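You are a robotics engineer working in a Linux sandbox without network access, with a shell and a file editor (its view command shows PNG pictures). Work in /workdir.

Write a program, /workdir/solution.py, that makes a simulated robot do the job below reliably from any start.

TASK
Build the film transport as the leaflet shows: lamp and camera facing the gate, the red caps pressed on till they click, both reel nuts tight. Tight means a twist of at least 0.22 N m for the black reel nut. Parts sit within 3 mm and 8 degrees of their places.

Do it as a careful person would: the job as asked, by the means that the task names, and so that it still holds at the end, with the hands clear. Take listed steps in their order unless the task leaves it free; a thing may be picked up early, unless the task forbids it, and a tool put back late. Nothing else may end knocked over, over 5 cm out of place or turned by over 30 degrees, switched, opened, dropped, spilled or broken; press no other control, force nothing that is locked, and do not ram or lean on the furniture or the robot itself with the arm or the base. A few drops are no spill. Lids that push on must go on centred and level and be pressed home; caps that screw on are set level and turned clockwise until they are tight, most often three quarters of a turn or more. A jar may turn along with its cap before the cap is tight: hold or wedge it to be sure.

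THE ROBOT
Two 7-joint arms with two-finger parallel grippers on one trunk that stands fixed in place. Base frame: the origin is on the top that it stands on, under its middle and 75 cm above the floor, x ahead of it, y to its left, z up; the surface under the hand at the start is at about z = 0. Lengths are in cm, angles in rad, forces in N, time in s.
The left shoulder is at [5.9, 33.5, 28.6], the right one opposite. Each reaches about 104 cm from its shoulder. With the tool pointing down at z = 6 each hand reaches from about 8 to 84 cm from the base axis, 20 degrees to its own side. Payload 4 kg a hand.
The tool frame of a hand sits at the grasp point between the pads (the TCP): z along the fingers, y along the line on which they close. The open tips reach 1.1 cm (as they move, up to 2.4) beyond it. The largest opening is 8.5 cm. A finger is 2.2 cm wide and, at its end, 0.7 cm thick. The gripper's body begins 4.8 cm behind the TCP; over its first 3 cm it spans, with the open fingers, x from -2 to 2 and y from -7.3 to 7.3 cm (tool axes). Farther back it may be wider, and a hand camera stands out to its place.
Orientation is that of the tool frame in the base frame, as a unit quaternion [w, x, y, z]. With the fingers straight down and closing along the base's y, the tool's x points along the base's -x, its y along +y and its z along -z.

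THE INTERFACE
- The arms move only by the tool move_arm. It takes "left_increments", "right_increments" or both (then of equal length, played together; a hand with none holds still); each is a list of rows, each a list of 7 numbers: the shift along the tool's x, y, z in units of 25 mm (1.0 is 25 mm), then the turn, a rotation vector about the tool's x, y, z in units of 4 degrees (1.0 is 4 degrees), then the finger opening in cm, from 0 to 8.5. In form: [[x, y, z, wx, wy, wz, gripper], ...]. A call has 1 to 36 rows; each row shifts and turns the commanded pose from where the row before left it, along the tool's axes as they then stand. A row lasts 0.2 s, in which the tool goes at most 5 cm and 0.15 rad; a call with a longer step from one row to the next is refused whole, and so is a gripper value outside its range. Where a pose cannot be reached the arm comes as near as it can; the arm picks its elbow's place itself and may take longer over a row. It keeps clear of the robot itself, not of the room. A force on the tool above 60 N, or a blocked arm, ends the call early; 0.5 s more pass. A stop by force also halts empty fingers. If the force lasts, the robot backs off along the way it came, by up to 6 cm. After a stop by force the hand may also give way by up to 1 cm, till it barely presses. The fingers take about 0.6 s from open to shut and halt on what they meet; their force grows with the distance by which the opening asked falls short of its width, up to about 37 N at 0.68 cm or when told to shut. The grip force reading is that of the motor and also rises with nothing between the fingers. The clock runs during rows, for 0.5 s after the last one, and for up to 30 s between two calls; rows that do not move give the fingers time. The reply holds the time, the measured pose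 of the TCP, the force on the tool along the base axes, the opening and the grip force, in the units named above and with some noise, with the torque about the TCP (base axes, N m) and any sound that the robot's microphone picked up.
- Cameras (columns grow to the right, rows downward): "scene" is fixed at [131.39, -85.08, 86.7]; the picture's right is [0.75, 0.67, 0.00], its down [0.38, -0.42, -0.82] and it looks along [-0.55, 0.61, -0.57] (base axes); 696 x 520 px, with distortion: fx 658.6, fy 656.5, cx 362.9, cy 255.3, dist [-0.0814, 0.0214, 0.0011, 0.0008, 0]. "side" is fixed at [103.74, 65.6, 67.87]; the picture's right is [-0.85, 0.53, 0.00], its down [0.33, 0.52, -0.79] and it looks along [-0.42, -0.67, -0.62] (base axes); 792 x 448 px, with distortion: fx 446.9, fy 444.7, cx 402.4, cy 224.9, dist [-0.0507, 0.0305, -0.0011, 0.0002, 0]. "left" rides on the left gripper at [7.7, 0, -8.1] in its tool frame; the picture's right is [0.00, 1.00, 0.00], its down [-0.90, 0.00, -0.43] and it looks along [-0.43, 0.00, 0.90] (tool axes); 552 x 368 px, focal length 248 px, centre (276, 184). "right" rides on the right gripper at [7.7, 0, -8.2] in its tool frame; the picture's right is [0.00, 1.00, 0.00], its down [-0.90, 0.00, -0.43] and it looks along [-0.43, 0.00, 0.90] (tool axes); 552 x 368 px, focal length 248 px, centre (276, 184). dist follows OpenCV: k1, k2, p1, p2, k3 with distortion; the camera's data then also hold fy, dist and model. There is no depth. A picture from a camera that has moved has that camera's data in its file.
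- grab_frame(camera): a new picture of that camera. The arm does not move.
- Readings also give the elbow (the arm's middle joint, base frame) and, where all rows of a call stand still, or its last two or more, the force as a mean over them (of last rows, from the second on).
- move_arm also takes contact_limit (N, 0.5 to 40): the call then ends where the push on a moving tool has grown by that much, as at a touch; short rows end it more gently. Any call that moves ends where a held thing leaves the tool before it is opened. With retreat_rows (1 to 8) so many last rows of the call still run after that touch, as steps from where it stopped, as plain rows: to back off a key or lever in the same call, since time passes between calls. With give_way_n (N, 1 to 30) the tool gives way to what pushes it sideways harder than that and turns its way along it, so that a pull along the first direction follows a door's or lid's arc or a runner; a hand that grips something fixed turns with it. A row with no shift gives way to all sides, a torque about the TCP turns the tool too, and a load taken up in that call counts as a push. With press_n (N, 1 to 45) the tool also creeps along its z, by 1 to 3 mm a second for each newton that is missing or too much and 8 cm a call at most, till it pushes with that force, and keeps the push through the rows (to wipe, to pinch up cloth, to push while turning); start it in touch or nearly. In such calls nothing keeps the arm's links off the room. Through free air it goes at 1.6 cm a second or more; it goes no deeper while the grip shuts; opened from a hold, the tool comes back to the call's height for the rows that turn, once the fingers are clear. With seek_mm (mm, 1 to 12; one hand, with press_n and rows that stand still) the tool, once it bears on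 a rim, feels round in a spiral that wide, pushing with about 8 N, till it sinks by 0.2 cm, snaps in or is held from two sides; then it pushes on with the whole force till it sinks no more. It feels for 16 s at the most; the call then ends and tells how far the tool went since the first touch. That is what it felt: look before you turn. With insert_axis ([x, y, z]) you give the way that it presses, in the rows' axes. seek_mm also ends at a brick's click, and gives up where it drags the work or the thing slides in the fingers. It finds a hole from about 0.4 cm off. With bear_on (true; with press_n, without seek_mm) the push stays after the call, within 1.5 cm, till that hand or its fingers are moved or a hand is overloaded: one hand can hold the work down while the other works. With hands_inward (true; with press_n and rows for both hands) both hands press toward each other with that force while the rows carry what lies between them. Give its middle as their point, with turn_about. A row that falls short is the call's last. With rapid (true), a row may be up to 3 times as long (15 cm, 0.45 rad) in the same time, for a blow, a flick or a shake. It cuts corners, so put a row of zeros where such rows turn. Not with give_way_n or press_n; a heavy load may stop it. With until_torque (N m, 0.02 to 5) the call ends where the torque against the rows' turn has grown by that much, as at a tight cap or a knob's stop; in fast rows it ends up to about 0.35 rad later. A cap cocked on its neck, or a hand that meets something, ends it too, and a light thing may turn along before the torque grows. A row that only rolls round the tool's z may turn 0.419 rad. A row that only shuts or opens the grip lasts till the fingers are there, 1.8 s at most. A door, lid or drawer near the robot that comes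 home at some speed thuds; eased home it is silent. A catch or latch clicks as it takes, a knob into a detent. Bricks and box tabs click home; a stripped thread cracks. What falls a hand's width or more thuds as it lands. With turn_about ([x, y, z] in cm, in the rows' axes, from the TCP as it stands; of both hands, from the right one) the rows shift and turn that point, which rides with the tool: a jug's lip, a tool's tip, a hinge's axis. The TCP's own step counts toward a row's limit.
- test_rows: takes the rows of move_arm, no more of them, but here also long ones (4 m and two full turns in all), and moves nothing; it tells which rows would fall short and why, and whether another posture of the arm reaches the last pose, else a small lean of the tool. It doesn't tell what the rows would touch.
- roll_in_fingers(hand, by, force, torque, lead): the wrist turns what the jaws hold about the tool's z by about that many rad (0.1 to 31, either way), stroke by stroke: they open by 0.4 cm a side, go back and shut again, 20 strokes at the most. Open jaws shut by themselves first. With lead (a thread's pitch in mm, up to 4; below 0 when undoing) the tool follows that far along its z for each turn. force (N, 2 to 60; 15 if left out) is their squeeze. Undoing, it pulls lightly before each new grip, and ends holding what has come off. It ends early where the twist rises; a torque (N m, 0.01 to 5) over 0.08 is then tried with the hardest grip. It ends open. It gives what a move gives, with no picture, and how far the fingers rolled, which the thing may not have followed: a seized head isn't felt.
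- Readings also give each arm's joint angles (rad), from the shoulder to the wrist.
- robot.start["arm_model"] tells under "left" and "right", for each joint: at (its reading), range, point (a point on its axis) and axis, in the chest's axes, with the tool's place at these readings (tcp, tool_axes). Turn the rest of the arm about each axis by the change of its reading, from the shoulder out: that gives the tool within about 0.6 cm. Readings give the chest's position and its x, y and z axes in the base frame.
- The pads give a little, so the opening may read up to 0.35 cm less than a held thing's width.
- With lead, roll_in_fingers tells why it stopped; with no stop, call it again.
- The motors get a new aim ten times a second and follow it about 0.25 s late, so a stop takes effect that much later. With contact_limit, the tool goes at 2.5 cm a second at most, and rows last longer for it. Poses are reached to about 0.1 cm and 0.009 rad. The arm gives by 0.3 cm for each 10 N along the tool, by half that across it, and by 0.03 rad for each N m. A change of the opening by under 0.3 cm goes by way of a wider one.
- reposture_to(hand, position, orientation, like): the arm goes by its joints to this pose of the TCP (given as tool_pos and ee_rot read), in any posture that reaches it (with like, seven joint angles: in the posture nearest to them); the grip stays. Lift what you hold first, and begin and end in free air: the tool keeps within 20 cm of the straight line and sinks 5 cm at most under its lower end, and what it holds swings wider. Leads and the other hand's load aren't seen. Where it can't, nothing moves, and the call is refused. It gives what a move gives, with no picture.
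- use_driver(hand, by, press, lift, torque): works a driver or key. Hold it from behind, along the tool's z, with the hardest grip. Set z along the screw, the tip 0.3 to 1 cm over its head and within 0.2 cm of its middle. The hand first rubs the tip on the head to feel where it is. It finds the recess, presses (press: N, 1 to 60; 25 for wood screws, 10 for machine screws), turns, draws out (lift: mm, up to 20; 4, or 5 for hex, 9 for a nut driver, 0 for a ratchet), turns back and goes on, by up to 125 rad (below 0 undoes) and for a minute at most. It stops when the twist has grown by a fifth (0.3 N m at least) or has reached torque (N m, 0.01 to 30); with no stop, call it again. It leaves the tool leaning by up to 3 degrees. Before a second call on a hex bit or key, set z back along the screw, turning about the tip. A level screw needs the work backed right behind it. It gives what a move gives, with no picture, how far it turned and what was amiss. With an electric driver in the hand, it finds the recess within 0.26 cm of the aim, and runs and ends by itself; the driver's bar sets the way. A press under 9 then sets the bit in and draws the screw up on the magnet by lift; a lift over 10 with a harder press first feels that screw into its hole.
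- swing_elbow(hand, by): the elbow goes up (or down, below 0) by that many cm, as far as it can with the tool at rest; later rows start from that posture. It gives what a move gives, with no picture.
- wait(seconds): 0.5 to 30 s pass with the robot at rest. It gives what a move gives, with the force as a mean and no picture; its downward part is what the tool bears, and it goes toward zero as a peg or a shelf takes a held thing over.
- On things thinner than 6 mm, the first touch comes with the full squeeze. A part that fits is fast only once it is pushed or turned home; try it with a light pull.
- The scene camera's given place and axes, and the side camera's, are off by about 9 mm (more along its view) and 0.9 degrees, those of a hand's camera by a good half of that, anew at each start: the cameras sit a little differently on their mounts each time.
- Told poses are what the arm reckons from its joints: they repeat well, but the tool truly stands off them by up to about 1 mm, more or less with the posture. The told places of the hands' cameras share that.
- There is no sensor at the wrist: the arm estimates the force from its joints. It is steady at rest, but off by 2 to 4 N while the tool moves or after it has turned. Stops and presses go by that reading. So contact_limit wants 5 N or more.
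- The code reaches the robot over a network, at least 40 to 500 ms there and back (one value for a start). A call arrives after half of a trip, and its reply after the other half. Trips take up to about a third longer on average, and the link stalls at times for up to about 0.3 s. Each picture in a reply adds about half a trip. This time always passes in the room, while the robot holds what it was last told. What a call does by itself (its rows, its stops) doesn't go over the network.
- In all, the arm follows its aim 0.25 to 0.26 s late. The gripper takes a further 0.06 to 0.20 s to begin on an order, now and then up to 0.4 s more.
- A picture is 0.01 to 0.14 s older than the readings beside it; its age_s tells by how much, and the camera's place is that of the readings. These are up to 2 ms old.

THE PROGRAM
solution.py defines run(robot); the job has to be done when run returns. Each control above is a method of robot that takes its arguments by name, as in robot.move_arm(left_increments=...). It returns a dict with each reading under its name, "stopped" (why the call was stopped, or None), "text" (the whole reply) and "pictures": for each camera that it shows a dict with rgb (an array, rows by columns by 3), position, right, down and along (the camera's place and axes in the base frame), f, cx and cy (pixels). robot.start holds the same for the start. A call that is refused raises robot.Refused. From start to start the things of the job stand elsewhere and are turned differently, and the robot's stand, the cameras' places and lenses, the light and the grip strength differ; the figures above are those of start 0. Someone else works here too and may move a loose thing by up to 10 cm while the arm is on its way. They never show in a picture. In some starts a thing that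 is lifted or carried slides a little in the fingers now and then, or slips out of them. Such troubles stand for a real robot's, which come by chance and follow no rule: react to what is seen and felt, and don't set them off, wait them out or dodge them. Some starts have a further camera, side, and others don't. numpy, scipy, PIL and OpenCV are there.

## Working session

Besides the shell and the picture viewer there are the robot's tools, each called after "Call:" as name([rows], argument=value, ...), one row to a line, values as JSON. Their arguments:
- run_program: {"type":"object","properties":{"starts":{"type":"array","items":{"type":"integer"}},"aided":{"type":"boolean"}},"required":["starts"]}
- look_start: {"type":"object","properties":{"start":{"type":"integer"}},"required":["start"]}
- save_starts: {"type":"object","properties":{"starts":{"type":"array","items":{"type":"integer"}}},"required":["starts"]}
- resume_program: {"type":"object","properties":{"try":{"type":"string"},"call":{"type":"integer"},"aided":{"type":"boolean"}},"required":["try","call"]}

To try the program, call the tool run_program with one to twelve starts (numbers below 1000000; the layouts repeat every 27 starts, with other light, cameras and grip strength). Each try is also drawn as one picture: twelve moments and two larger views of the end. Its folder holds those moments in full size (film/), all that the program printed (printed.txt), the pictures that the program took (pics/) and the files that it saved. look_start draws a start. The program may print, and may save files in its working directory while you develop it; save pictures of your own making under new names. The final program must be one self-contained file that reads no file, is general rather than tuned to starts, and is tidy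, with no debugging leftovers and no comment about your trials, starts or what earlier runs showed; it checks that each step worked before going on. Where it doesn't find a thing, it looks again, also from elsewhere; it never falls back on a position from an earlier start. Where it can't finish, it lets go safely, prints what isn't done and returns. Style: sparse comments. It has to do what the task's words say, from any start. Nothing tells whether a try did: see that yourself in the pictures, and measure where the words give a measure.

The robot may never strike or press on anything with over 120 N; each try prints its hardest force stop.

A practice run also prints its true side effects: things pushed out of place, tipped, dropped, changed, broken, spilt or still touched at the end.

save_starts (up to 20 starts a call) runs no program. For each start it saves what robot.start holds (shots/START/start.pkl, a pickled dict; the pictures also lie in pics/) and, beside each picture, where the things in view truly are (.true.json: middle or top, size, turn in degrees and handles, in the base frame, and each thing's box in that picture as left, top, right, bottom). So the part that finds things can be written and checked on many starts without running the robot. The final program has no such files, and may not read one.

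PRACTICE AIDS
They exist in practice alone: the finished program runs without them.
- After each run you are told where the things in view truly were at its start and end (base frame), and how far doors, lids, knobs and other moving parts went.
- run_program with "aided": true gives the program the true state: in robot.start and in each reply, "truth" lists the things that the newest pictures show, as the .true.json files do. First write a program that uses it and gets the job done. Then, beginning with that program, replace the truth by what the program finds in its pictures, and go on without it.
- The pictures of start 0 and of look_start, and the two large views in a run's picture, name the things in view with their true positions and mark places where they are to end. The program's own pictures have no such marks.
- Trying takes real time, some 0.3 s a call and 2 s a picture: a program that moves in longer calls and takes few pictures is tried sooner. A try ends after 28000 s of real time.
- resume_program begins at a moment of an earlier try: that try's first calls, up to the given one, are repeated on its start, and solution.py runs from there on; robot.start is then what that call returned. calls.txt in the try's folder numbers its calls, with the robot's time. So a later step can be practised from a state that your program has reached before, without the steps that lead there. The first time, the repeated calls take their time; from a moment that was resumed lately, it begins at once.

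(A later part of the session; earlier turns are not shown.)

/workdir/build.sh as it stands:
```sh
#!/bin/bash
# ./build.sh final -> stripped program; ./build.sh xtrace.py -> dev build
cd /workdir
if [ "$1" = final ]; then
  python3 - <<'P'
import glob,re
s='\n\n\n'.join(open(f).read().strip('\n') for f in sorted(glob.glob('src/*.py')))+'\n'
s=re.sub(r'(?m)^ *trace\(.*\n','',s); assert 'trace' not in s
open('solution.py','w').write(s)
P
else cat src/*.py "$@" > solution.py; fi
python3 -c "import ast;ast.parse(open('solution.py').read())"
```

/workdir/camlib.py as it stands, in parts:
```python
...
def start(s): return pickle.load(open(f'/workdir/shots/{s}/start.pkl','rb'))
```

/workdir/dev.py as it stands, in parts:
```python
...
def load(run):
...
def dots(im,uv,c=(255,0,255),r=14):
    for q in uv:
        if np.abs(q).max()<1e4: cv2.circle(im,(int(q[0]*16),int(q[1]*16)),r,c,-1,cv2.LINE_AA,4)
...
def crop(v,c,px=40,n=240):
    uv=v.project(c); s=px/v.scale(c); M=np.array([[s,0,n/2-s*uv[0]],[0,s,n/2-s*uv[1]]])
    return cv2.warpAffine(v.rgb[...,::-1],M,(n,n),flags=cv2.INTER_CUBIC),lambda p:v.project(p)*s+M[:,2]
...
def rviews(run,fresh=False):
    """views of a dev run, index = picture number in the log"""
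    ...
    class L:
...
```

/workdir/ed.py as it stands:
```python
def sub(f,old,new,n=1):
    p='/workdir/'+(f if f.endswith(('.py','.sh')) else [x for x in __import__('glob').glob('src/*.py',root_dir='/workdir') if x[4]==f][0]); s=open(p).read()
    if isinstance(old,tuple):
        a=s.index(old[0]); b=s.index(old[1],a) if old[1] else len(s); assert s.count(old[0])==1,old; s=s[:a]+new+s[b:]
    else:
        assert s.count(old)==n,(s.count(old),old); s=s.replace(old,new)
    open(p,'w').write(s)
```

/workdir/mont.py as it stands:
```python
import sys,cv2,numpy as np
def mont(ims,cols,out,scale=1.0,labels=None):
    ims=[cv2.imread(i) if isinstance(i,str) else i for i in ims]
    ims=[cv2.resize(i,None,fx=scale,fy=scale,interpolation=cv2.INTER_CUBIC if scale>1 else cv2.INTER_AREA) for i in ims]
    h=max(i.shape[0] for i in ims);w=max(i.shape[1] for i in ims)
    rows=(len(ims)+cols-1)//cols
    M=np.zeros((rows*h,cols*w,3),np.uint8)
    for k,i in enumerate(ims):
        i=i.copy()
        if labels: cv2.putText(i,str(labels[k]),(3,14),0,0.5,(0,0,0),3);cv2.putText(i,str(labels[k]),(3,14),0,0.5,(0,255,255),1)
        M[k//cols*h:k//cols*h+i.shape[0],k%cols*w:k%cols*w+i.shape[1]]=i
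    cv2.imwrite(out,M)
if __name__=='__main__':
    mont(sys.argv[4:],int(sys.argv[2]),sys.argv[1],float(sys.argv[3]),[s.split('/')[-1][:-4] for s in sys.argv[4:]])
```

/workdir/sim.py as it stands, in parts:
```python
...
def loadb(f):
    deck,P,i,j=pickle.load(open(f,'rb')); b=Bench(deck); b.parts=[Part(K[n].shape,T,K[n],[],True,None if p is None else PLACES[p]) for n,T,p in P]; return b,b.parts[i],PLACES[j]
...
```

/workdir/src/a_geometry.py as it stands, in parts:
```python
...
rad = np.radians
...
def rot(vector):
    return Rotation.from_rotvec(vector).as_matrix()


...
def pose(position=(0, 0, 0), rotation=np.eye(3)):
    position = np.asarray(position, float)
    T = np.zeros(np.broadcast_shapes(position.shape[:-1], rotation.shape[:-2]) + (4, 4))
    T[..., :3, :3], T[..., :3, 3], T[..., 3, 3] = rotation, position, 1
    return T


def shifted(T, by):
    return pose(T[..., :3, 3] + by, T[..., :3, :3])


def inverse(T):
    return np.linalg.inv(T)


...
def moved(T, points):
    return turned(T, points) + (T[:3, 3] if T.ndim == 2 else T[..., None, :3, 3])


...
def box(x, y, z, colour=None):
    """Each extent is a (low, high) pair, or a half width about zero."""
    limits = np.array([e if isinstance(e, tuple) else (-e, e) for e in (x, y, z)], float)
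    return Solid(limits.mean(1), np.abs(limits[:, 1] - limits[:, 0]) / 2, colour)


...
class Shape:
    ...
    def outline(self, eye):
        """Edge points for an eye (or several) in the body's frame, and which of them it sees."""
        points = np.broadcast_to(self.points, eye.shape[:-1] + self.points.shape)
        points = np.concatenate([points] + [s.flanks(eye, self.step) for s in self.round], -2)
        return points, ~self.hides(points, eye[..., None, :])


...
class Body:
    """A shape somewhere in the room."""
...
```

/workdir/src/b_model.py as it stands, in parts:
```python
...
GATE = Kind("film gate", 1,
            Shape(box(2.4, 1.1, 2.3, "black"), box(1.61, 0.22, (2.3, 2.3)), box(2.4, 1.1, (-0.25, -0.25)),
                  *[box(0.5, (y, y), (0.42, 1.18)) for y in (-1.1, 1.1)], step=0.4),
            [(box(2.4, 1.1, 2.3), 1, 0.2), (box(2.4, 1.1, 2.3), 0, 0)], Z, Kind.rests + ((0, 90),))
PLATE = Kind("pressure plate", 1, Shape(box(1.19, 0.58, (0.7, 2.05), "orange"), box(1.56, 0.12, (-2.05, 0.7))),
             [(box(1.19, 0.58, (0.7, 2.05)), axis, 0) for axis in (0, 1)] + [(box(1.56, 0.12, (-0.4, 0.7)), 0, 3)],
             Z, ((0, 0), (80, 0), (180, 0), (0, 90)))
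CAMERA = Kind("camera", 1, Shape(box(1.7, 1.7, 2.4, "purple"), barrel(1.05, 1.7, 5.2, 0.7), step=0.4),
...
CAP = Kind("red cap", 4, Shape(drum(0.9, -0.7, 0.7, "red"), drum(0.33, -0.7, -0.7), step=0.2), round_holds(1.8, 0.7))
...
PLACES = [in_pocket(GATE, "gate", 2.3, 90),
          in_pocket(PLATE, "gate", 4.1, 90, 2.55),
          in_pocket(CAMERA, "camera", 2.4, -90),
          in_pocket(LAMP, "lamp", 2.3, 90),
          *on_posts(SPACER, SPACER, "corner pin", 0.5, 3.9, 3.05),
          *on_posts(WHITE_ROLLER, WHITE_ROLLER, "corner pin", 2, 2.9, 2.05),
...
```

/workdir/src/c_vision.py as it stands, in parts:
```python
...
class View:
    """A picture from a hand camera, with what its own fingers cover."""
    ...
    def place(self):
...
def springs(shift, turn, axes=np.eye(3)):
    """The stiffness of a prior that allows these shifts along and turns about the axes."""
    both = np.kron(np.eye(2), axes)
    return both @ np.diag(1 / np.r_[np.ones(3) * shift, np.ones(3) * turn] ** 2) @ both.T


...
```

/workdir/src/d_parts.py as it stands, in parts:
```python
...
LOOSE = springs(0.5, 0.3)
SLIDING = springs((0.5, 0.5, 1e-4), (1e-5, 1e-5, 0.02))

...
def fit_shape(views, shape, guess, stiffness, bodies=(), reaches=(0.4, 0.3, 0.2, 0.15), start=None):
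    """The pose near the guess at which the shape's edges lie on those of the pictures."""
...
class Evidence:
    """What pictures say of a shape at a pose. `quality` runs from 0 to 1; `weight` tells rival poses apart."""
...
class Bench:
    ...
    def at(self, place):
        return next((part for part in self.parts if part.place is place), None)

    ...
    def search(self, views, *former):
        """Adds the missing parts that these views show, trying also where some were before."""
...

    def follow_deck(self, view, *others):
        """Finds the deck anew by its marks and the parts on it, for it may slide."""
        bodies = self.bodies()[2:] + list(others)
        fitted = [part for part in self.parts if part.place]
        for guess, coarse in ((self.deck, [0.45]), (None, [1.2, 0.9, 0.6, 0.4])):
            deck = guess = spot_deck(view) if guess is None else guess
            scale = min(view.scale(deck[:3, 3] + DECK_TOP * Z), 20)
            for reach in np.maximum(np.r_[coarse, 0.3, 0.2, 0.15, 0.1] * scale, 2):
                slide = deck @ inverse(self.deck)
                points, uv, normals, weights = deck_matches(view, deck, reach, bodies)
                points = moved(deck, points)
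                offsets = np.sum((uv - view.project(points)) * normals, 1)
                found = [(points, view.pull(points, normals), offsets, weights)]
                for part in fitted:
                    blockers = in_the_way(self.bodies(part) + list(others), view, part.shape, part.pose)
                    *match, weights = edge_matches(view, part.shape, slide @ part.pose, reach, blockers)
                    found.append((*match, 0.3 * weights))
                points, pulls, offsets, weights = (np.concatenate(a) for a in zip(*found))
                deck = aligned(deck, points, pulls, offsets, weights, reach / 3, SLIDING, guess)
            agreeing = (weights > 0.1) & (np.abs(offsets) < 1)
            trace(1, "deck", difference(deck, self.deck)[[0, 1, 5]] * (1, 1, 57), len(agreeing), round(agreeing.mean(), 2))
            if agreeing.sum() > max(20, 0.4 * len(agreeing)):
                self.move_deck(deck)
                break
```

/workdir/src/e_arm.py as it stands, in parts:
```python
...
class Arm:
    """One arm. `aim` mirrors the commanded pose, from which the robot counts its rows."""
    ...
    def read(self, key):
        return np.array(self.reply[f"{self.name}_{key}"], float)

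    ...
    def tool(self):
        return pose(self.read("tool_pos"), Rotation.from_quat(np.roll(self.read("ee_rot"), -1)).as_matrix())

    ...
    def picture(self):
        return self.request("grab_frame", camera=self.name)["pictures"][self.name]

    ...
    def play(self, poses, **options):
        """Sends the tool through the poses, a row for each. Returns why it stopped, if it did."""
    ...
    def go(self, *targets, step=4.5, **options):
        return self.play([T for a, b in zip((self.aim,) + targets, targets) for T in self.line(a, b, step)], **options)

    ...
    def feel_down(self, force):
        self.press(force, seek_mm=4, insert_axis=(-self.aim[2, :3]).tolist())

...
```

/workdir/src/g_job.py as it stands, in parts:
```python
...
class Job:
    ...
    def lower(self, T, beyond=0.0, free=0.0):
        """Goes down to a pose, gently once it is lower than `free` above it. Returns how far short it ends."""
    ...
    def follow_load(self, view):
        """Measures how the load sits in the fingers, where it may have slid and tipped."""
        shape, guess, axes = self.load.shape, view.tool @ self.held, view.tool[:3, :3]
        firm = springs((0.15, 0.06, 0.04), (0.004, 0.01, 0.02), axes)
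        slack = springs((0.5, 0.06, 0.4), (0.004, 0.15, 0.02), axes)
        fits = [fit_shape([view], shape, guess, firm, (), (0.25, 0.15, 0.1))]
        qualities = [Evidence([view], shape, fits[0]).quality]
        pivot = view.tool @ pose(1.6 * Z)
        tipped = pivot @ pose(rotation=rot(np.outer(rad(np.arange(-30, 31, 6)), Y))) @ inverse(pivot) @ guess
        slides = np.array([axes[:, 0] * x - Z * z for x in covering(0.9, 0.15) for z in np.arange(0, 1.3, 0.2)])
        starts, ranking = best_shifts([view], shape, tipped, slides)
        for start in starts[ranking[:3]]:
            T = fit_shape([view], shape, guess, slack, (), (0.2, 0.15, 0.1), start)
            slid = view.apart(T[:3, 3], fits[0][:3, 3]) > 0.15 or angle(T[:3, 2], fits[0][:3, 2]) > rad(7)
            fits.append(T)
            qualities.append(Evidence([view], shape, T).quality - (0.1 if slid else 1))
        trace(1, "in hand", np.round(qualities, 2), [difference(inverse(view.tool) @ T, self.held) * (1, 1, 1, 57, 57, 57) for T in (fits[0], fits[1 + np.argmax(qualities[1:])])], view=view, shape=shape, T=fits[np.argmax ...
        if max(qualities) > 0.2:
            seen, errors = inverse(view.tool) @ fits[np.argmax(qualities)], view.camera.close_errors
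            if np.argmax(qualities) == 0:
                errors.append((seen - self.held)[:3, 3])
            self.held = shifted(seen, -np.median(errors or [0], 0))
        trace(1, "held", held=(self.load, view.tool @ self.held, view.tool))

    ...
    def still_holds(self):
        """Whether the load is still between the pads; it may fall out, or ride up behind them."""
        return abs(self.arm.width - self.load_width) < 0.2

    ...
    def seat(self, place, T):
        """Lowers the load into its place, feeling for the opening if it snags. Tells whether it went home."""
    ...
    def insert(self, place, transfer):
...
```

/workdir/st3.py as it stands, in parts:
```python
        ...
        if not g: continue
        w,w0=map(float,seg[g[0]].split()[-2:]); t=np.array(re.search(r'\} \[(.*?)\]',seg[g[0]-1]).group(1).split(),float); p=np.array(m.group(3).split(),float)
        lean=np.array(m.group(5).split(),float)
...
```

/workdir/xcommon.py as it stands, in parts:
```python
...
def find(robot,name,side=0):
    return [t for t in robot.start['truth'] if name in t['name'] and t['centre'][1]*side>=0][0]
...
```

```bash
cd /workdir && python3 - <<'P'
import glob,cv2,numpy as np
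F=[f for f in sorted(glob.glob('runs/019_start345/pics/*.png')) if not f.split('/')[-1].startswith('000')]
ims=[cv2.imread(F[i-1]) for i in (39,40,43,44)]
ims=[cv2.resize(im[90:290,146:406],None,fx=2,fy=2,interpolation=cv2.INTER_CUBIC) for im in ims]
cv2.imwrite('v/a.png',np.vstack([np.hstack(ims[:2]),np.hstack(ims[2:])]))
P
grep -E '^\[(22[6-9]|2[3-6][0-9])\|' runs/019_start345/all.txt | grep move_arm | sed -E 's/move_arm . \{[^}]*\}//' | cut -c1-240; grep -B8 -A6 "not tight" runs/019_start336/out.txt | grep -E "rolled|fitted|SETB" | cut -c1-250
```

```text
[226|7m|p38]  [48.16 -2.97 15.79] F [ 0.9 -1.5 -0.5] w 2.41 J [1.1 0.5 0.4 1.9 0.5 0.4 1.9] 
[227|8m|p39]  [48.17 -2.8 13.86] F [-1.2 -1. 0.5] w 2.41 J [1.1 0.5 0.4 2. 0.5 0.4 1.8] 
[229|8m|p39]  [48.2 -2.77 13.18] F [-1.3 0.6 1. ] w 2.41 J [1.1 0.5 0.4 2. 0.5 0.3 1.8] stopped in row 6 (right hand): the force on the tool changed by as much as was asked; the commanded pose now lies on the row's line, as far along as the
[246|8m|p39]  [48.29 -3.19 12.29] F [-0.5 0.4 -1.5] w 2.41 J [1.2 0.6 0.5 2. 0.6 0.3 1.7] the right tool went since the first touch: [0.05, -0.41, -0.86] stopped in row 4 (right hand): it sank and bears again, or is held from two sides; the
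[264|9m|p39]  [48.2 -3.13 10.31] F [ 1.2 10.2 6.3] w 2.41 J [1.2 0.6 0.5 2.1 0.7 0.2 1.6] the right tool went since the first touch: [-0.06, -0.02, 0.0]
[266|9m|p39]  [48.17 -3.15 10.27] F [ 0.2 -0.1 -0.6] w 4.39 J [1.2 0.6 0.5 2.1 0.7 0.2 1.6] 
[267|9m|p39]  [48.2 -3.83 12.61] F [ 0.4 0.9 -1.2] w 4.39 J [1.2 0.6 0.4 2. 0.7 0.3 1.7] 
[269|9m|p39]  [48.2 -3.82 12.61] F [ 1.5 0.9 -1.2] w 8.53 J [1.2 0.6 0.4 2. 0.7 0.3 1.7] 
[934|28m|p104] rolled fingers rolled: 14.992; strokes: 6 0.22 [ 0.1 0.8 -0.7 1.5 0.6 1. 2. ]
[984|29m|p104] rolled fingers rolled: 7.33; strokes: 3; stopped: the grip shut on nothing 0.63 [ 0.5 0.7 -0.1 1.5 0.1 0.9 0.3]
[986|29m|p104] rolled fingers rolled: 0.0; strokes: 0; stopped: the jaws are shut, and hold nothing 0.63 [ 0.5 0.7 -0.1 1.5 0.1 0.9 0.3]
[988|29m|p104] rolled fingers rolled: 0.0; strokes: 0; stopped: the jaws are shut, and hold nothing 0.63 [ 0.5 0.7 -0.1 1.5 0.1 0.9 0.3]
[990|29m|p104] rolled fingers rolled: 0.0; strokes: 0; stopped: the jaws are shut, and hold nothing 0.63 [ 0.5 0.7 -0.1 1.5 0.1 0.9 0.3]
[993|30m|p105] fitted? 0.54 0.35 0.84
[993|30m|p105] SETBACK the reel nut on the left spindle is not tight
[1064|31m|p106] rolled fingers rolled: 14.992; strokes: 6 0.37 [ 0.1 0.8 -0.7 1.5 0.6 1. 2. ]
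[1081|32m|p106] rolled fingers rolled: 0.646; strokes: 2; stopped: the twist at the wrist rose to the torque asked for 0.44 [ 0.3 0.8 -0.3 1.5 0.2 0.9 2. ]
```

View /workdir/v/a.png

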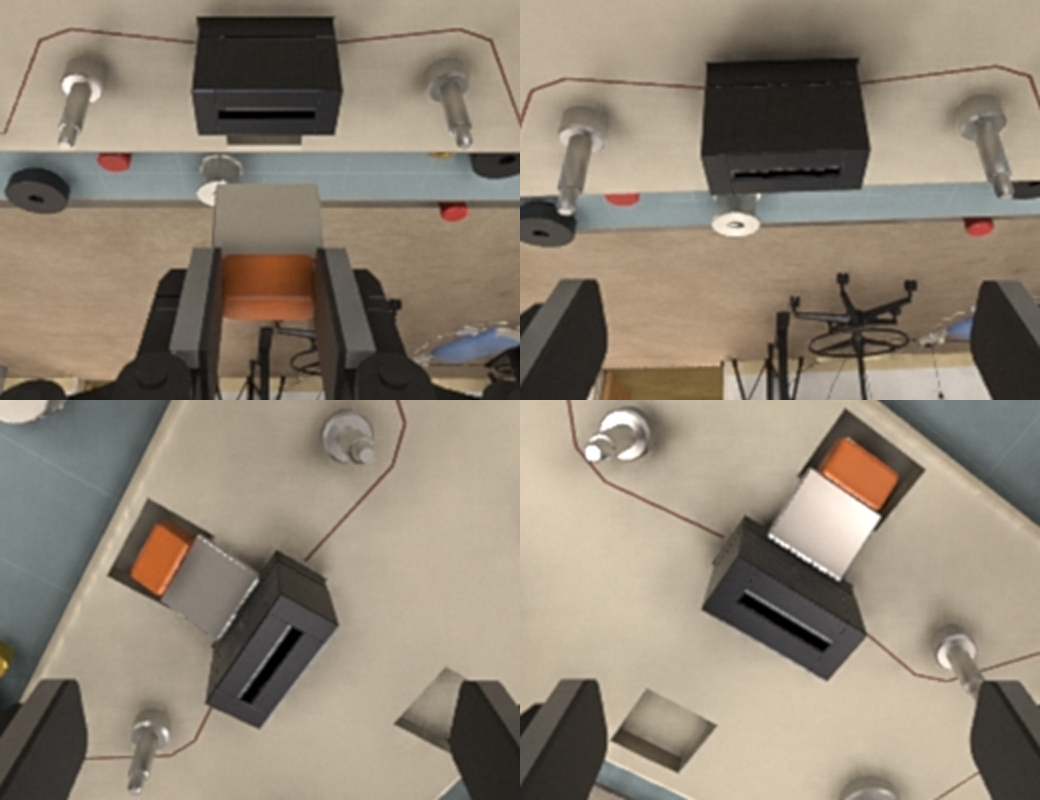

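```bash
cd /workdir && cat > st4.py <<'P'
import glob,re,collections,sys,numpy as np
C=collections.defaultdict(list); P=[]; N=collections.defaultdict(list)
for f in sorted(glob.glob(f'/workdir/runs/{sys.argv[1]}_*/all.txt')):
    seq=[];k=None;t0=0;n=0
    for l in list(open(f))+['[0|] ===== end']:
        if not l.startswith('['): continue
        t=int(l[1:l.find('|')])
        if '=====' in l:
            if seq and k=='pressure plate': P.append((f.split('/')[-2][-3:],lean,' '.join(seq)))
            k=l.split('===== ')[1].strip().split(' on ')[0]; seq=[]; n=0
        m=re.search(r'lean \[ ?\S+ (\S+) ?\]',l)
        if m: lean=round(float(m[1].rstrip(']')))
        m=re.search(r'lowered (\S+) \[ ?(\S+) (\S+) ?\]',l)
        if m: seq.append('L'+m[1])
        if 'seek_mm' in l: stop='stopped in' in l; dur=t-t0; went=re.search(r'touch: (\[.*?\])',l)
        m=re.search(r'felt \[.* (\S+) ?\]',l)
        if m:
            seq.append(f"f{m[1]}{'' if stop else '!'}/{dur}s{went[1].replace(' ','') if went else ''}"); C[k,stop,float(m[1])<.6].append(dur)
        m=re.search(r'rolled .* (\S+) \[',l)
        if m: N[n].append(float(m[1])); n+=1
        t0=t
for k in sorted(C): print(k,len(C[k]),np.percentile(C[k],[50,90,100]))
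print(len(P),'plates; direct',sum('f' not in p[2] for p in P))
for p in P:
    if p[2].count('f')>1 or re.search(r'/1\ds',p[2]): print(*p)
for n in N: print('nut call',n,len(N[n]),np.percentile(N[n],[0,10,50,90,100]))
P
python3 st4.py '01[4-9]'
```

```text
('blue core', False, False) 1 [17. 17. 17.]
('blue core', False, True) 3 [18. 18. 18.]
('blue core', True, False) 2 [5.  5.8 6. ]
('blue core', True, True) 21 [ 6.  7. 10.]
('brass spacer', False, True) 6 [19. 20. 20.]
('brass spacer', True, False) 3 [5.  5.8 6. ]
('brass spacer', True, True) 36 [ 6.  8. 12.]
('camera', False, True) 2 [18. 18. 18.]
('camera', True, True) 22 [ 4.5  6.9 19. ]
('film gate', False, True) 2 [18. 18. 18.]
('film gate', True, False) 1 [8. 8. 8.]
('film gate', True, True) 5 [5. 6. 6.]
('green roller', False, True) 1 [19. 19. 19.]
('green roller', True, True) 28 [ 7. 10. 11.]
('lamp house', False, True) 6 [18.  18.5 19. ]
('lamp house', True, True) 9 [ 6.   8.8 12. ]
('pressure plate', False, True) 5 [19. 19. 19.]
('pressure plate', True, False) 1 [17. 17. 17.]
('pressure plate', True, True) 18 [ 7.5  9.  14. ]
('reel nut', False, True) 1 [18. 18. 18.]
('reel nut', True, True) 6 [4.  6.5 9. ]
('reel platter', False, True) 1 [19. 19. 19.]
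('reel platter', True, True) 8 [4.5 5.3 6. ]
('sprocket', False, True) 1 [19. 19. 19.]
('sprocket', True, False) 1 [5. 5. 5.]
('sprocket', True, True) 7 [ 6.  12.6 15. ]
('white roller', True, False) 7 [6.  7.4 8. ]
('white roller', True, True) 35 [ 7.   8.6 16. ]
('yellow core', False, True) 2 [18.5 18.9 19. ]
('yellow core', True, False) 3 [7.  7.8 8. ]
('yellow core', True, True) 33 [ 6.  7. 13.]
71 plates; direct 48
146 30 L2.68 f-0.2!/19s[0.08,0.05,-0.24]
216 30 L2.56 f-0.4!/19s[-0.02,0.1,-0.39]
217 30 L2.67 f-0.07/14s[-0.03,0.31,-2.75]
281 45 L2.62 f-0.22!/18s[-0.03,0.01,-0.2]
300 30 L2.66 f-0.09!/19s[-0.04,0.43,-0.17]
345 30 L2.68 f1.79/17s[0.05,-0.41,-0.86] f-0.19!/18s[-0.06,-0.02,0.0]
nut call 0 131 [-0.42 -0.36 -0.24 -0.14  0.37]
nut call 1 131 [-0.8  -0.61 -0.46 -0.3   0.63]
nut call 2 130 [-1.02  -0.782 -0.59  -0.42   0.63 ]
nut call 3 1 [0.63 0.63 0.63 0.63 0.63]
nut call 4 1 [0.63 0.63 0.63 0.63 0.63]
```

```bash
cd /workdir && grep -n "def rviews" -A14 dev.py | cut -c1-220; cat > st5.py <<'P'
from sim import *
import re
def vec(s): return np.array([float(x) for x in s.split()])
for f in sorted(glob.glob(f'runs/{sys.argv[1]}_*/all.txt')):
    run=f.split('/')[1]; L=open(f).read(); seg=L[L.find('===== pressure plate'):]; seg=seg[:seg.find('fitted?')].split('\n')
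    try: i=[n for n,l in enumerate(seg) if 'lowered' in l][0]
    except IndexError: continue
    p=int(re.search(r'\|p(\d+)\]',seg[i])[1]); tool=lambda l:vec(re.search(r'\} \[(.*?)\]',l)[1])
    touch=tool(seg[i-1]); js=[n for n,l in enumerate(seg) if 'felt' in l]; fin=tool(seg[js[-1]-1]) if js else touch
    V,cams,decks=rviews(run); v=V[p]; _,_,P,guess=pickle.load(open(f'runs/{run}/dbg/{p:03d}_in.pkl','rb'))
    bs=[b for b in sorted(glob.glob(f'runs/{run}/dbg/bench*.pkl')) if int(b[-7:-4])<=p]; b,_,_=loadb(bs[-1])
    b.follow_deck(v,Body(PLATE.shape,P)); g0=b.at(PLACES[0]).pose
    g=fit_shape([v],GATE.shape,g0,springs((.2,.2,.001),(.001,.001,.02)),[Body(PLATE.shape,P)],(.3,.2,.15,.1,.1))
    tip=moved(P,-2.05*Z)-v.tool[:3,3]
    print(run[-3:],v.tool[:3,2].round(1),'direct' if not js else 'FELT  ','deck',(tip+touch-g0[:3,3])[:2].round(2),'gate',(tip+touch-g[:3,3])[:2].round(2),'fin',(fin-touch)[:2].round(2) if js else '','trk',re.search(r'lowered \S+ (\[.*?\])',seg[i])[1],flush=True)
P
timeout 550 python3 st5.py '01[7-9]' 2>&1 | sed -E 's/ +/ /g' | sort -k5,6 | awk '{print}' | sort -t']' -k2,2 | cut -c1-130
```

```text
58:def rviews(run,fresh=False):
59-    """views of a dev run, index = picture number in the log"""
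60-    d=glob.glob(f'/workdir/runs/{run}')[0]; W=pickle.load(open(d+'/widths.pkl','rb')); F=[f for f in sorted(glob.glob(d+'/pics/*.png'),key=lambda f:int(os.path.basename(f).split('_')[0])) if not os.path.basename(f).st
61-    cams={};decks={}
62-    for h in('left','right'):
63-        m,c,g,decks[h]=pickle.load(open(d+f'/cam_{h}.pkl','rb')); cams[h]=Camera(m)
64-        if not fresh: cams[h].correction,cams[h].gains=c,g
65-    class L:
66-        n=len(W)
67-        def __getitem__(s,i):
68-            p=rpic(F[i-1])
69-            if len(W[i-1])>2: p.update(W[i-1][2])
70-            v=View(p,cams[W[i-1][0]],W[i-1][1]); v.hand=W[i-1][0]; v.extra=W[i-1][3:] ; return v
71-    return L(),cams,decks
336 [ 0. -0. -1.] FELT deck [ 0.01 -0.07] gate [-0.01 -0.16] fin [0.05 0.32] trk [ 0.01 -0.03]
299 [ 0.7 0. -0.7] FELT deck [ 0.01 -0.09] gate [-0.02 -0.16] fin [0.19 0.17] trk [ 0.04 -0.05]
316 [ 0.5 -0. -0.9] FELT deck [ 0.11 -0.13] gate [ 0.19 -0.17] fin [0.07 0.35] trk [ 0.07 -0.1 ]
281 [ 0.7 0. -0.7] FELT deck [-0.05 -0.03] gate [-0.05 -0.04] fin [0.02 0. ] trk [0.02 0.01]
291 [ 0.5 -0. -0.9] FELT deck [-0.05 -0.03] gate [-0.08 -0.02] fin [-0.11 0.05] trk [-0.03 -0.02]
300 [ 0.5 0. -0.9] FELT deck [-0.07 0.01] gate [-0.01 -0.03] fin [-0.08 0.42] trk [-0.03 -0.01]
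324 [ 0.5 -0. -0.9] FELT deck [-0.09 -0.13] gate [ 0.01 -0.15] fin [-0.03 0.35] trk [-0.07 -0.08]
332 [ 0.7 -0. -0.7] FELT deck [-0.1 -0.03] gate [-0.2 -0.03] fin [-0.22 -0.24] trk [ 0. -0.03]
306 [ 0.5 0. -0.9] FELT deck [-0.17 0.06] gate [-0.16 0.02] fin [ 0.24 -0.03] trk [-0.02 0.02]
345 [ 0.5 -0. -0.9] FELT deck [0.04 0.11] gate [0.02 0.15] fin [ 0. -0.36] trk [0.04 0.09]
340 [ 0.5 0. -0.9] FELT deck [0.05 0.07] gate [0.13 0.12] fin [-0.28 -0.14] trk [0.01 0.04]
312 [ 0. -0. -1.] direct deck [ 0.01 -0.01] gate [-0.02 -0.1 ] fin trk [ 0.01 -0.02]
282 [ 0. -0. -1.] direct deck [ 0.02 -0.01] gate [ 0.01 -0.01] fin trk [0.01 0.07]
292 [ 0.5 -0. -0.9] direct deck [ 0.03 -0. ] gate [ 0. -0.02] fin trk [0. 0.01]
298 [ 0.7 -0. -0.7] direct deck [ 0.06 -0.05] gate [0.04 0.01] fin trk [-0.01 -0.04]
294 [ 0.5 0. -0.9] direct deck [ 0.11 -0.01] gate [0.11 0.04] fin trk [-0.02 -0. ]
280 [ 0.5 -0. -0.9] direct deck [ 0.12 -0. ] gate [ 0.11 -0.01] fin trk [0.05 0.02]
338 [ 0. 0. -1.] direct deck [ 0.12 -0.05] gate [ 0.04 -0.07] fin trk [ 0.04 -0.06]
274 [ 0.1 -0. -1. ] direct deck [ 0.84 -0.01] gate [0.78 0.02] fin trk [0.13 0.01]
327 [ 0.5 -0. -0.9] direct deck [-0. -0.01] gate [0.04 0.04] fin trk [0.11 0. ]
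283 [ 0.5 0. -0.9] direct deck [-0.01 -0.04] gate [ 0.04 -0.07] fin trk [-0.06 -0.06]
347 [ 0.7 -0. -0.7] direct deck [-0.01 -0.09] gate [ 0.03 -0.09] fin trk [ 0.06 -0.08]
325 [ 0.7 0. -0.7] direct deck [-0.02 -0.01] gate [-0.05 0. ] fin trk [-0.02 -0.04]
330 [ 0.5 0. -0.9] direct deck [-0.04 0.01] gate [-0. 0.01] fin trk [0.04 0.02]
270 [ 0.5 -0. -0.9] direct deck [-0.04 0.04] gate [-0.04 -0. ] fin trk [-0.1 0.05]
293 [ 0.7 0. -0.7] direct deck [-0.04 0.07] gate [-0.18 0.07] fin trk [0.04 0.06]
305 [ 0.5 -0. -0.9] direct deck [-0.06 -0.04] gate [-0.03 -0.01] fin trk [ 0.03 -0.03]
302 [ 0. -0. -1.] direct deck [-0.14 0.01] gate [-0.19 0.04] fin trk [-0.01 0.03]
317 [ 0.5 0. -0.9] direct deck [0. 0.] gate [0.01 0.02] fin trk [-0.03 -0.01]
315 [ 0.7 -0. -0.7] direct deck [0. 0.02] gate [-0.12 0.02] fin trk [0.07 0.01]
333 [ 0.5 0. -0.9] direct deck [0.01 0.03] gate [0.04 0.01] fin trk [0.01 0.03]
296 [ 0.5 -0. -0.9] direct deck [0.01 0.04] gate [-0. 0.05] fin trk [-0.09 0.01]
304 [ 0.6 -0. -0.8] direct deck [0.06 0.02] gate [0.04 0.02] fin trk [0.03 0.03]
350 [ 0.5 0. -0.9] direct deck [0.06 0.06] gate [0.1 0.07] fin trk [0.03 0.04]
287 [ 0.7 0. -0.7] direct deck [0.09 0.06] gate [-0.03 0.06] fin trk [0.08 0.04]
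322 [ 0.1 -0. -1. ] direct deck [0.9 0. ] gate [0.95 0.06] fin trk [0.13 0.02]
```

```bash
cd /workdir && cp -r src src_019 && python3 - <<'P'
from ed import sub
sub('b','''[(box(1.19, 0.58, (0.7, 2.05)), axis, 0) for axis in (0, 1)] + [(box(1.56, 0.12, (-0.4, 0.7)), 0, 3)],''',
'''[(box(1.19, 0.58, (0.7, 2.05)), axis, 0) for axis in (0, 1)]
             + [(box(1.56, 0.12, (top - 1.1, top)), 0, cost) for top, cost in ((0.7, 3), (-0.1, 4), (-0.9, 5))],''')
sub('d','''    def follow_deck(self, view''','''    def frame_for(self, place, view):
        """The deck's pose as it bears on a place: the plate's slot shifts with the gate's play in its pocket."""
        if place.kind is not PLATE:
            return self.deck
        gate = next(part for part in self.parts if part.kind is GATE)
        seen = fit_shape([view], gate.shape, gate.pose, IN_POCKET, (), (0.25, 0.15, 0.1))
        return seen @ inverse(gate.pose) @ self.deck

    def follow_deck(self, view''')
sub('d','''SLIDING = ''','''IN_POCKET = springs((0.03, 0.06, 1e-4), (1e-5, 1e-5, 0.01))
SLIDING = ''')
sub('g','''        fits = [fit_shape([view], shape, guess, firm, (), (0.25, 0.15, 0.1))]
        qualities = [Evidence([view], shape, fits[0]).quality]
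        pivot = view.tool @ pose(1.6 * Z)
        tipped = pivot @ pose(rotation=rot(np.outer(rad(np.arange(-30, 31, 6)), Y))) @ inverse(pivot) @ guess
''','''        bodies = [part for part in self.bench.parts if part.place]
        fits = [fit_shape([view], shape, guess, firm, bodies, (0.25, 0.15, 0.1))]
        qualities = [Evidence([view], shape, fits[0], bodies).quality]
        pivot, most = view.tool @ pose(1.6 * Z), 96 if self.load.kind is PLATE else 30
        tipped = pivot @ pose(rotation=rot(np.outer(rad(np.arange(-most, most + 1, 6)), Y))) @ inverse(pivot) @ guess
''')
sub('g','T = fit_shape([view], shape, guess, slack, (), (0.2, 0.15, 0.1), start)','T = fit_shape([view], shape, guess, slack, bodies, (0.2, 0.15, 0.1), start)')
sub('g','qualities.append(Evidence([view], shape, T).quality','qualities.append(Evidence([view], shape, T, bodies).quality')
P
grep -n "" runs/019_start345/calls.txt | grep -n "seek" | cut -c1-160
python3 - <<'P'
import glob,re,numpy as np
R=[]
for f in sorted(glob.glob('/workdir/runs/01[4-9]_*/out.txt')):
    for l in open(f):
        m=re.search(r'\] pick \w+ (.*?) \[',l)
        if m: kind=m[1]
        m=re.search(r'in hand \[([^\]]*)\].*\(\[([^\]]*)\]\)\]',l)
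        if m:
            q=[float(x) for x in m[1].split()]; d=[float(x) for x in m[2].split(',')]
            if np.argmax(q)>0: R.append((round(abs(d[4])),d[0],d[2],kind,f.split('/')[-2][-3:],q[0],max(q)))
print(len(R)); print(*sorted(R)[::-1][:10],sep='\n')
P
cat > xlook.py <<'P'


def run(robot):
    import pickle
    r = robot.grab_frame(camera="right"); pickle.dump((r["pictures"]["right"], robot.start["right_grip_width"]), open("seated.pkl", "wb"))
    arm = Arm(robot, "right", -1); arm.opening = 0; arm.go(shifted(arm.aim, 5 * Z), step=0.7); arm.play([arm.aim] * 3)
    pickle.dump((arm.picture(), arm.width), open("lifted.pkl", "wb")); print(arm.width)
def trace(*a, **k): pass
P
./build.sh xlook.py
```

```text
52
(11, -0.38, 0.04, 'sprocket', '216', 0.49, 0.55)
(8, 0.02, 0.19, 'camera', '142', 0.42, 0.43)
(8, -0.06, -0.15, 'lamp house', '294', 0.29, 0.3)
(8, -0.11, 0.01, 'pressure plate', '322', 0.2, 0.28)
(8, -0.33, 0.12, 'white roller', '292', 0.48, 0.55)
(8, -0.43, 0.18, 'white roller', '332', 0.45, 0.5)
(7, -0.03, 0.21, 'red cap', '293', 0.3, 0.37)
(7, -0.14, 0.01, 'pressure plate', '274', 0.23, 0.25)
(7, -0.15, 0.43, 'film gate', '282', 0.4, 0.41)
(6, -0.27, -0.08, 'white roller', '316', 0.52, 0.53)
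```

```bash
cd /workdir && head -3 runs/019_start345/calls.txt | cut -c1-150; grep -E " 2(2[6-9]|4[0-9]|6[0-7])\.[0-9]" runs/019_start345/calls.txt | cut -c1-130 | head -9
```

```text
1 0.1 s grab_frame
2 0.3 s grab_frame
3 1.2 s move_arm
112 226.1 s move_arm
113 226.2 s grab_frame
114 227.4 s move_arm
115 229.1 s move_arm
116 245.9 s move_arm
117 264.4 s move_arm
118 266.0 s move_arm
119 267.1 s move_arm
```

Call:
resume_program(try="019_start345", call=117)

```text
start 345: the program ran to its end; ended at 268 s after 5 calls; force stops 0; side effects: filmdeck plate is still touched; picture: runs/020_start345/film.png
truly, at the start (base frame, cm): reel platter middle [34.8, -33.0, 2.0], turned 113.0 degrees; yellow film core middle [45.5, 28.7, 1.9], turned -74.0 degrees; brass spacer middle [58.6, 6.7, 1.6], turned -169.0 degrees; white guide roller middle [61.4, -5.5, 2.1], turned 153.0 degrees; reel platter middle [32.7, 28.2, 2.0], turned 101.0 degrees; blue film core middle [55.1, -39.5, 0.8], turned -160.0 degrees; brass spacer middle [64.2, 22.3, 1.6], turned 132.0 degrees; white guide roller middle [59.0, 21.8, 2.1], turned -3.0 degrees; green cleaning roller middle [60.2, 29.7, 2.1], turned 11.0 degrees; film sprocket middle [63.5, -29.1, 2.1], turned 130.0 degrees; film gate middle [44.3, -21.8, 3.4], turned 19.0 degrees; pressure plate middle [67.0, -10.9, 0.9], turned -36.0 degrees; lamp house middle [61.2, -41.1, 1.6], turned -5.0 degrees; scanner camera middle [58.0, 38.4, 2.4], turned 166.0 degrees; black reel nut middle [62.8, -16.7, 1.8], turned 108.0 degrees; black reel nut middle [59.0, 10.1, 1.8], turned 154.0 degrees
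truly, at the end (base frame, cm): reel platter middle [34.8, -33.0, 2.0], turned 113.0 degrees; yellow film core middle [45.5, 28.7, 1.9], turned -74.0 degrees; brass spacer middle [58.6, 6.7, 1.6], turned -169.0 degrees; white guide roller middle [61.4, -5.5, 2.1], turned 153.0 degrees; reel platter middle [32.7, 28.2, 2.0], turned 101.0 degrees; blue film core middle [55.1, -39.5, 0.8], turned -160.0 degrees; brass spacer middle [64.2, 22.3, 1.6], turned 132.0 degrees; white guide roller middle [59.0, 21.8, 2.1], turned -3.0 degrees; green cleaning roller middle [60.2, 29.7, 2.1], turned 11.0 degrees; film sprocket middle [63.5, -29.1, 2.1], turned 130.0 degrees; film gate middle [49.8, -3.0, 5.4], turned 89.0 degrees; pressure plate middle [50.8, -3.9, 12.3], turned 89.0 degrees; lamp house middle [61.2, -41.1, 1.6], turned -5.0 degrees; scanner camera middle [58.0, 38.4, 2.4], turned 166.0 degrees; black reel nut middle [62.8, -16.7, 1.8], turned 108.0 degrees; black reel nut middle [59.0, 10.1, 1.8], turned 154.0 degrees
2.41
```

```bash
cd /workdir && ./build.sh xtrace.py && head -12 dev.py | cut -c1-200 && cat > t20.py <<'P'
from sim import *
V,cams,decks=rviews('019_start345'); v=V[39]; _,_,P,guess=pickle.load(open('runs/019_start345/dbg/039_in.pkl','rb'))
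b,p,_=loadb('runs/019_start345/dbg/bench037.pkl'); b.parts.remove(p); ims=[]
for f in('seated','lifted'):
    pic,w=pickle.load(open(f'runs/020_start345/{f}.pkl','rb')); u=View(pic,cams['right'],w)
    j=Job.__new__(Job); j.bench=b; j.load=p; j.held=inverse(v.tool)@P; h0=j.held.copy()
    Job.follow_load.__globals__['trace']=lambda l,*a,**k: print(*a) if a[0]=='in hand' else 0
    try: j.follow_load(u)
    except Setback as s: print(s)
    im,g=crop(u,moved(u.tool,2*Z),30,300); ims.append(im.copy()); T=u.tool@j.held
    pp,vis=p.shape.outline(moved(inverse(T),u.eye)); dots(im,g(moved(T,pp[vis]))); ims.append(im)
cv2.imwrite('v/a.png',np.hstack(ims))
P
python3 t20.py
```

```text
import glob,pickle,time,sys,os
for f in sorted(glob.glob('/workdir/src/*.py')): exec(compile(open(f).read(),f,'exec'))
from mont import mont
DEBUG=0
def trace(level,*a,part=None,evidence=None,**k):
    if part: part.evidence=evidence
    if level<=DEBUG: print(*a)
np.set_printoptions(precision=3,suppress=True,linewidth=200)
def toolpose(r,h):
    q=r[h+'_ee_rot']; return pose(r[h+'_tool_pos'],Rotation.from_quat([*q[1:],q[0]]).as_matrix())
def load(run):
    D=pickle.load(open(f'/workdir/runs/{run}/data.pkl','rb')); out={}
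in hand [ 0.26 -0.72 -0.72  0.22] [array([-0.056,  0.   , -0.003,  0.001,  0.026, -0.022]), array([-0.495, -0.   , -0.287, -0.   ,  0.23 ,  0.008])]
in hand [0.21 0.15 0.16 0.13] [array([-0.053,  0.003, -0.003, -0.001,  0.032,  0.022]), array([-0.165,  0.   , -0.141, -0.004, -1.872, -0.019])]
```

View /workdir/v/a.png

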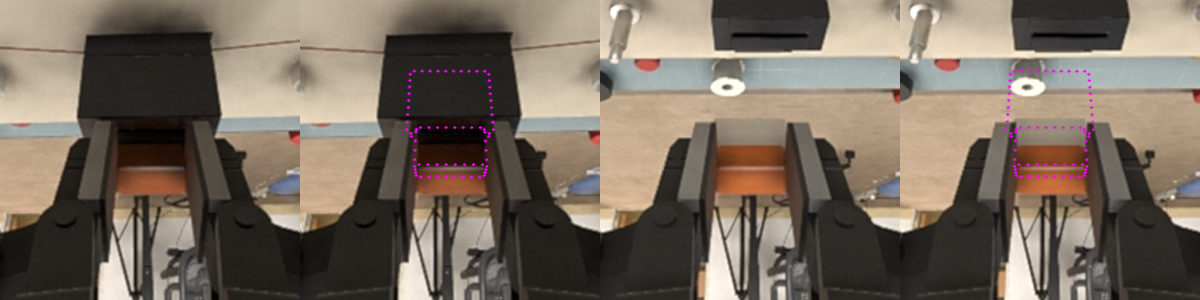

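```bash
cd /workdir && cp src_019/g_job.py src/g_job.py && python3 - <<'P'
from ed import sub
sub('g','NUT_TORQUES =','''SLOT_TRIES = sorted(itertools.product((0, 0.17, -0.17), (0, 0.1, -0.1, 0.2, -0.2), [0]), key=np.linalg.norm)
NUT_TORQUES =''')
sub('g',('    def seat(self, place, T):','    def insert(self'),'''    def seat(self, place, T):
        """Lowers the load into its place, seeking the opening if it snags. Tells whether it went home."""
        arm, play = self.arm, min(place.snag / 2, 0.7)
        arm.clicked = False
        for offset in SLOT_TRIES if place.kind is PLATE else [np.median(arm.misses, 0)]:
            short = self.lower(shifted(T, np.array(offset)), 0.5, place.entry + 0.9)
            trace(1, "lowered", round(short, 2), arm.tool[:2, 3] - T[:2, 3], np.array(offset)[:2])
            if short <= play or not self.still_holds():
                break
        if place.kind is CAP:
            return self.snap_on(T)
        for _ in range(0 if place.kind is PLATE else 4):  # dragged about, the plate would swing round in the fingers
            if short > play and self.still_holds():
                arm.feel_down(10)
                short, before = arm.tool[2, 3] - T[2, 3], short
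                trace(1, "felt", arm.tool[:3, 3] - T[:3, 3])
                if short > before - 0.2:
                    break
        if short <= play:
            arm.misses.append(np.clip((arm.tool - T)[:3, 3] * (1, 1, 0), -0.25, 0.25))
        return short <= play

''')
P
grep -n "def sub" -A10 ed.py; grep -n "def seat" -B2 -A26 src/g_job.py | tail -8
```

```text
1:def sub(f,old,new,n=1):
2-    p='/workdir/'+(f if f.endswith(('.py','.sh')) else [x for x in __import__('glob').glob('src/*.py',root_dir='/workdir') if x[4]==f][0]); s=open(p).read()
3-    if isinstance(old,tuple):
4-        a=s.index(old[0]); b=s.index(old[1],a) if old[1] else len(s); assert s.count(old[0])==1,old; s=s[:a]+new+s[b:]
5-    else:
6-        assert s.count(old)==n,(s.count(old),old); s=s.replace(old,new)
7-    open(p,'w').write(s)
280-            arm.misses.append(np.clip((arm.tool - T)[:3, 3] * (1, 1, 0), -0.25, 0.25))
281-        return short <= play
282-
283-    def insert(self, place, transfer):
284-        arm, bench, part = self.arm, self.bench, self.load
285-        goal = inverse(bench.deck) @ transfer.goal
286-        for _ in range(3):
287-            self.carry(bench.deck @ goal)
```

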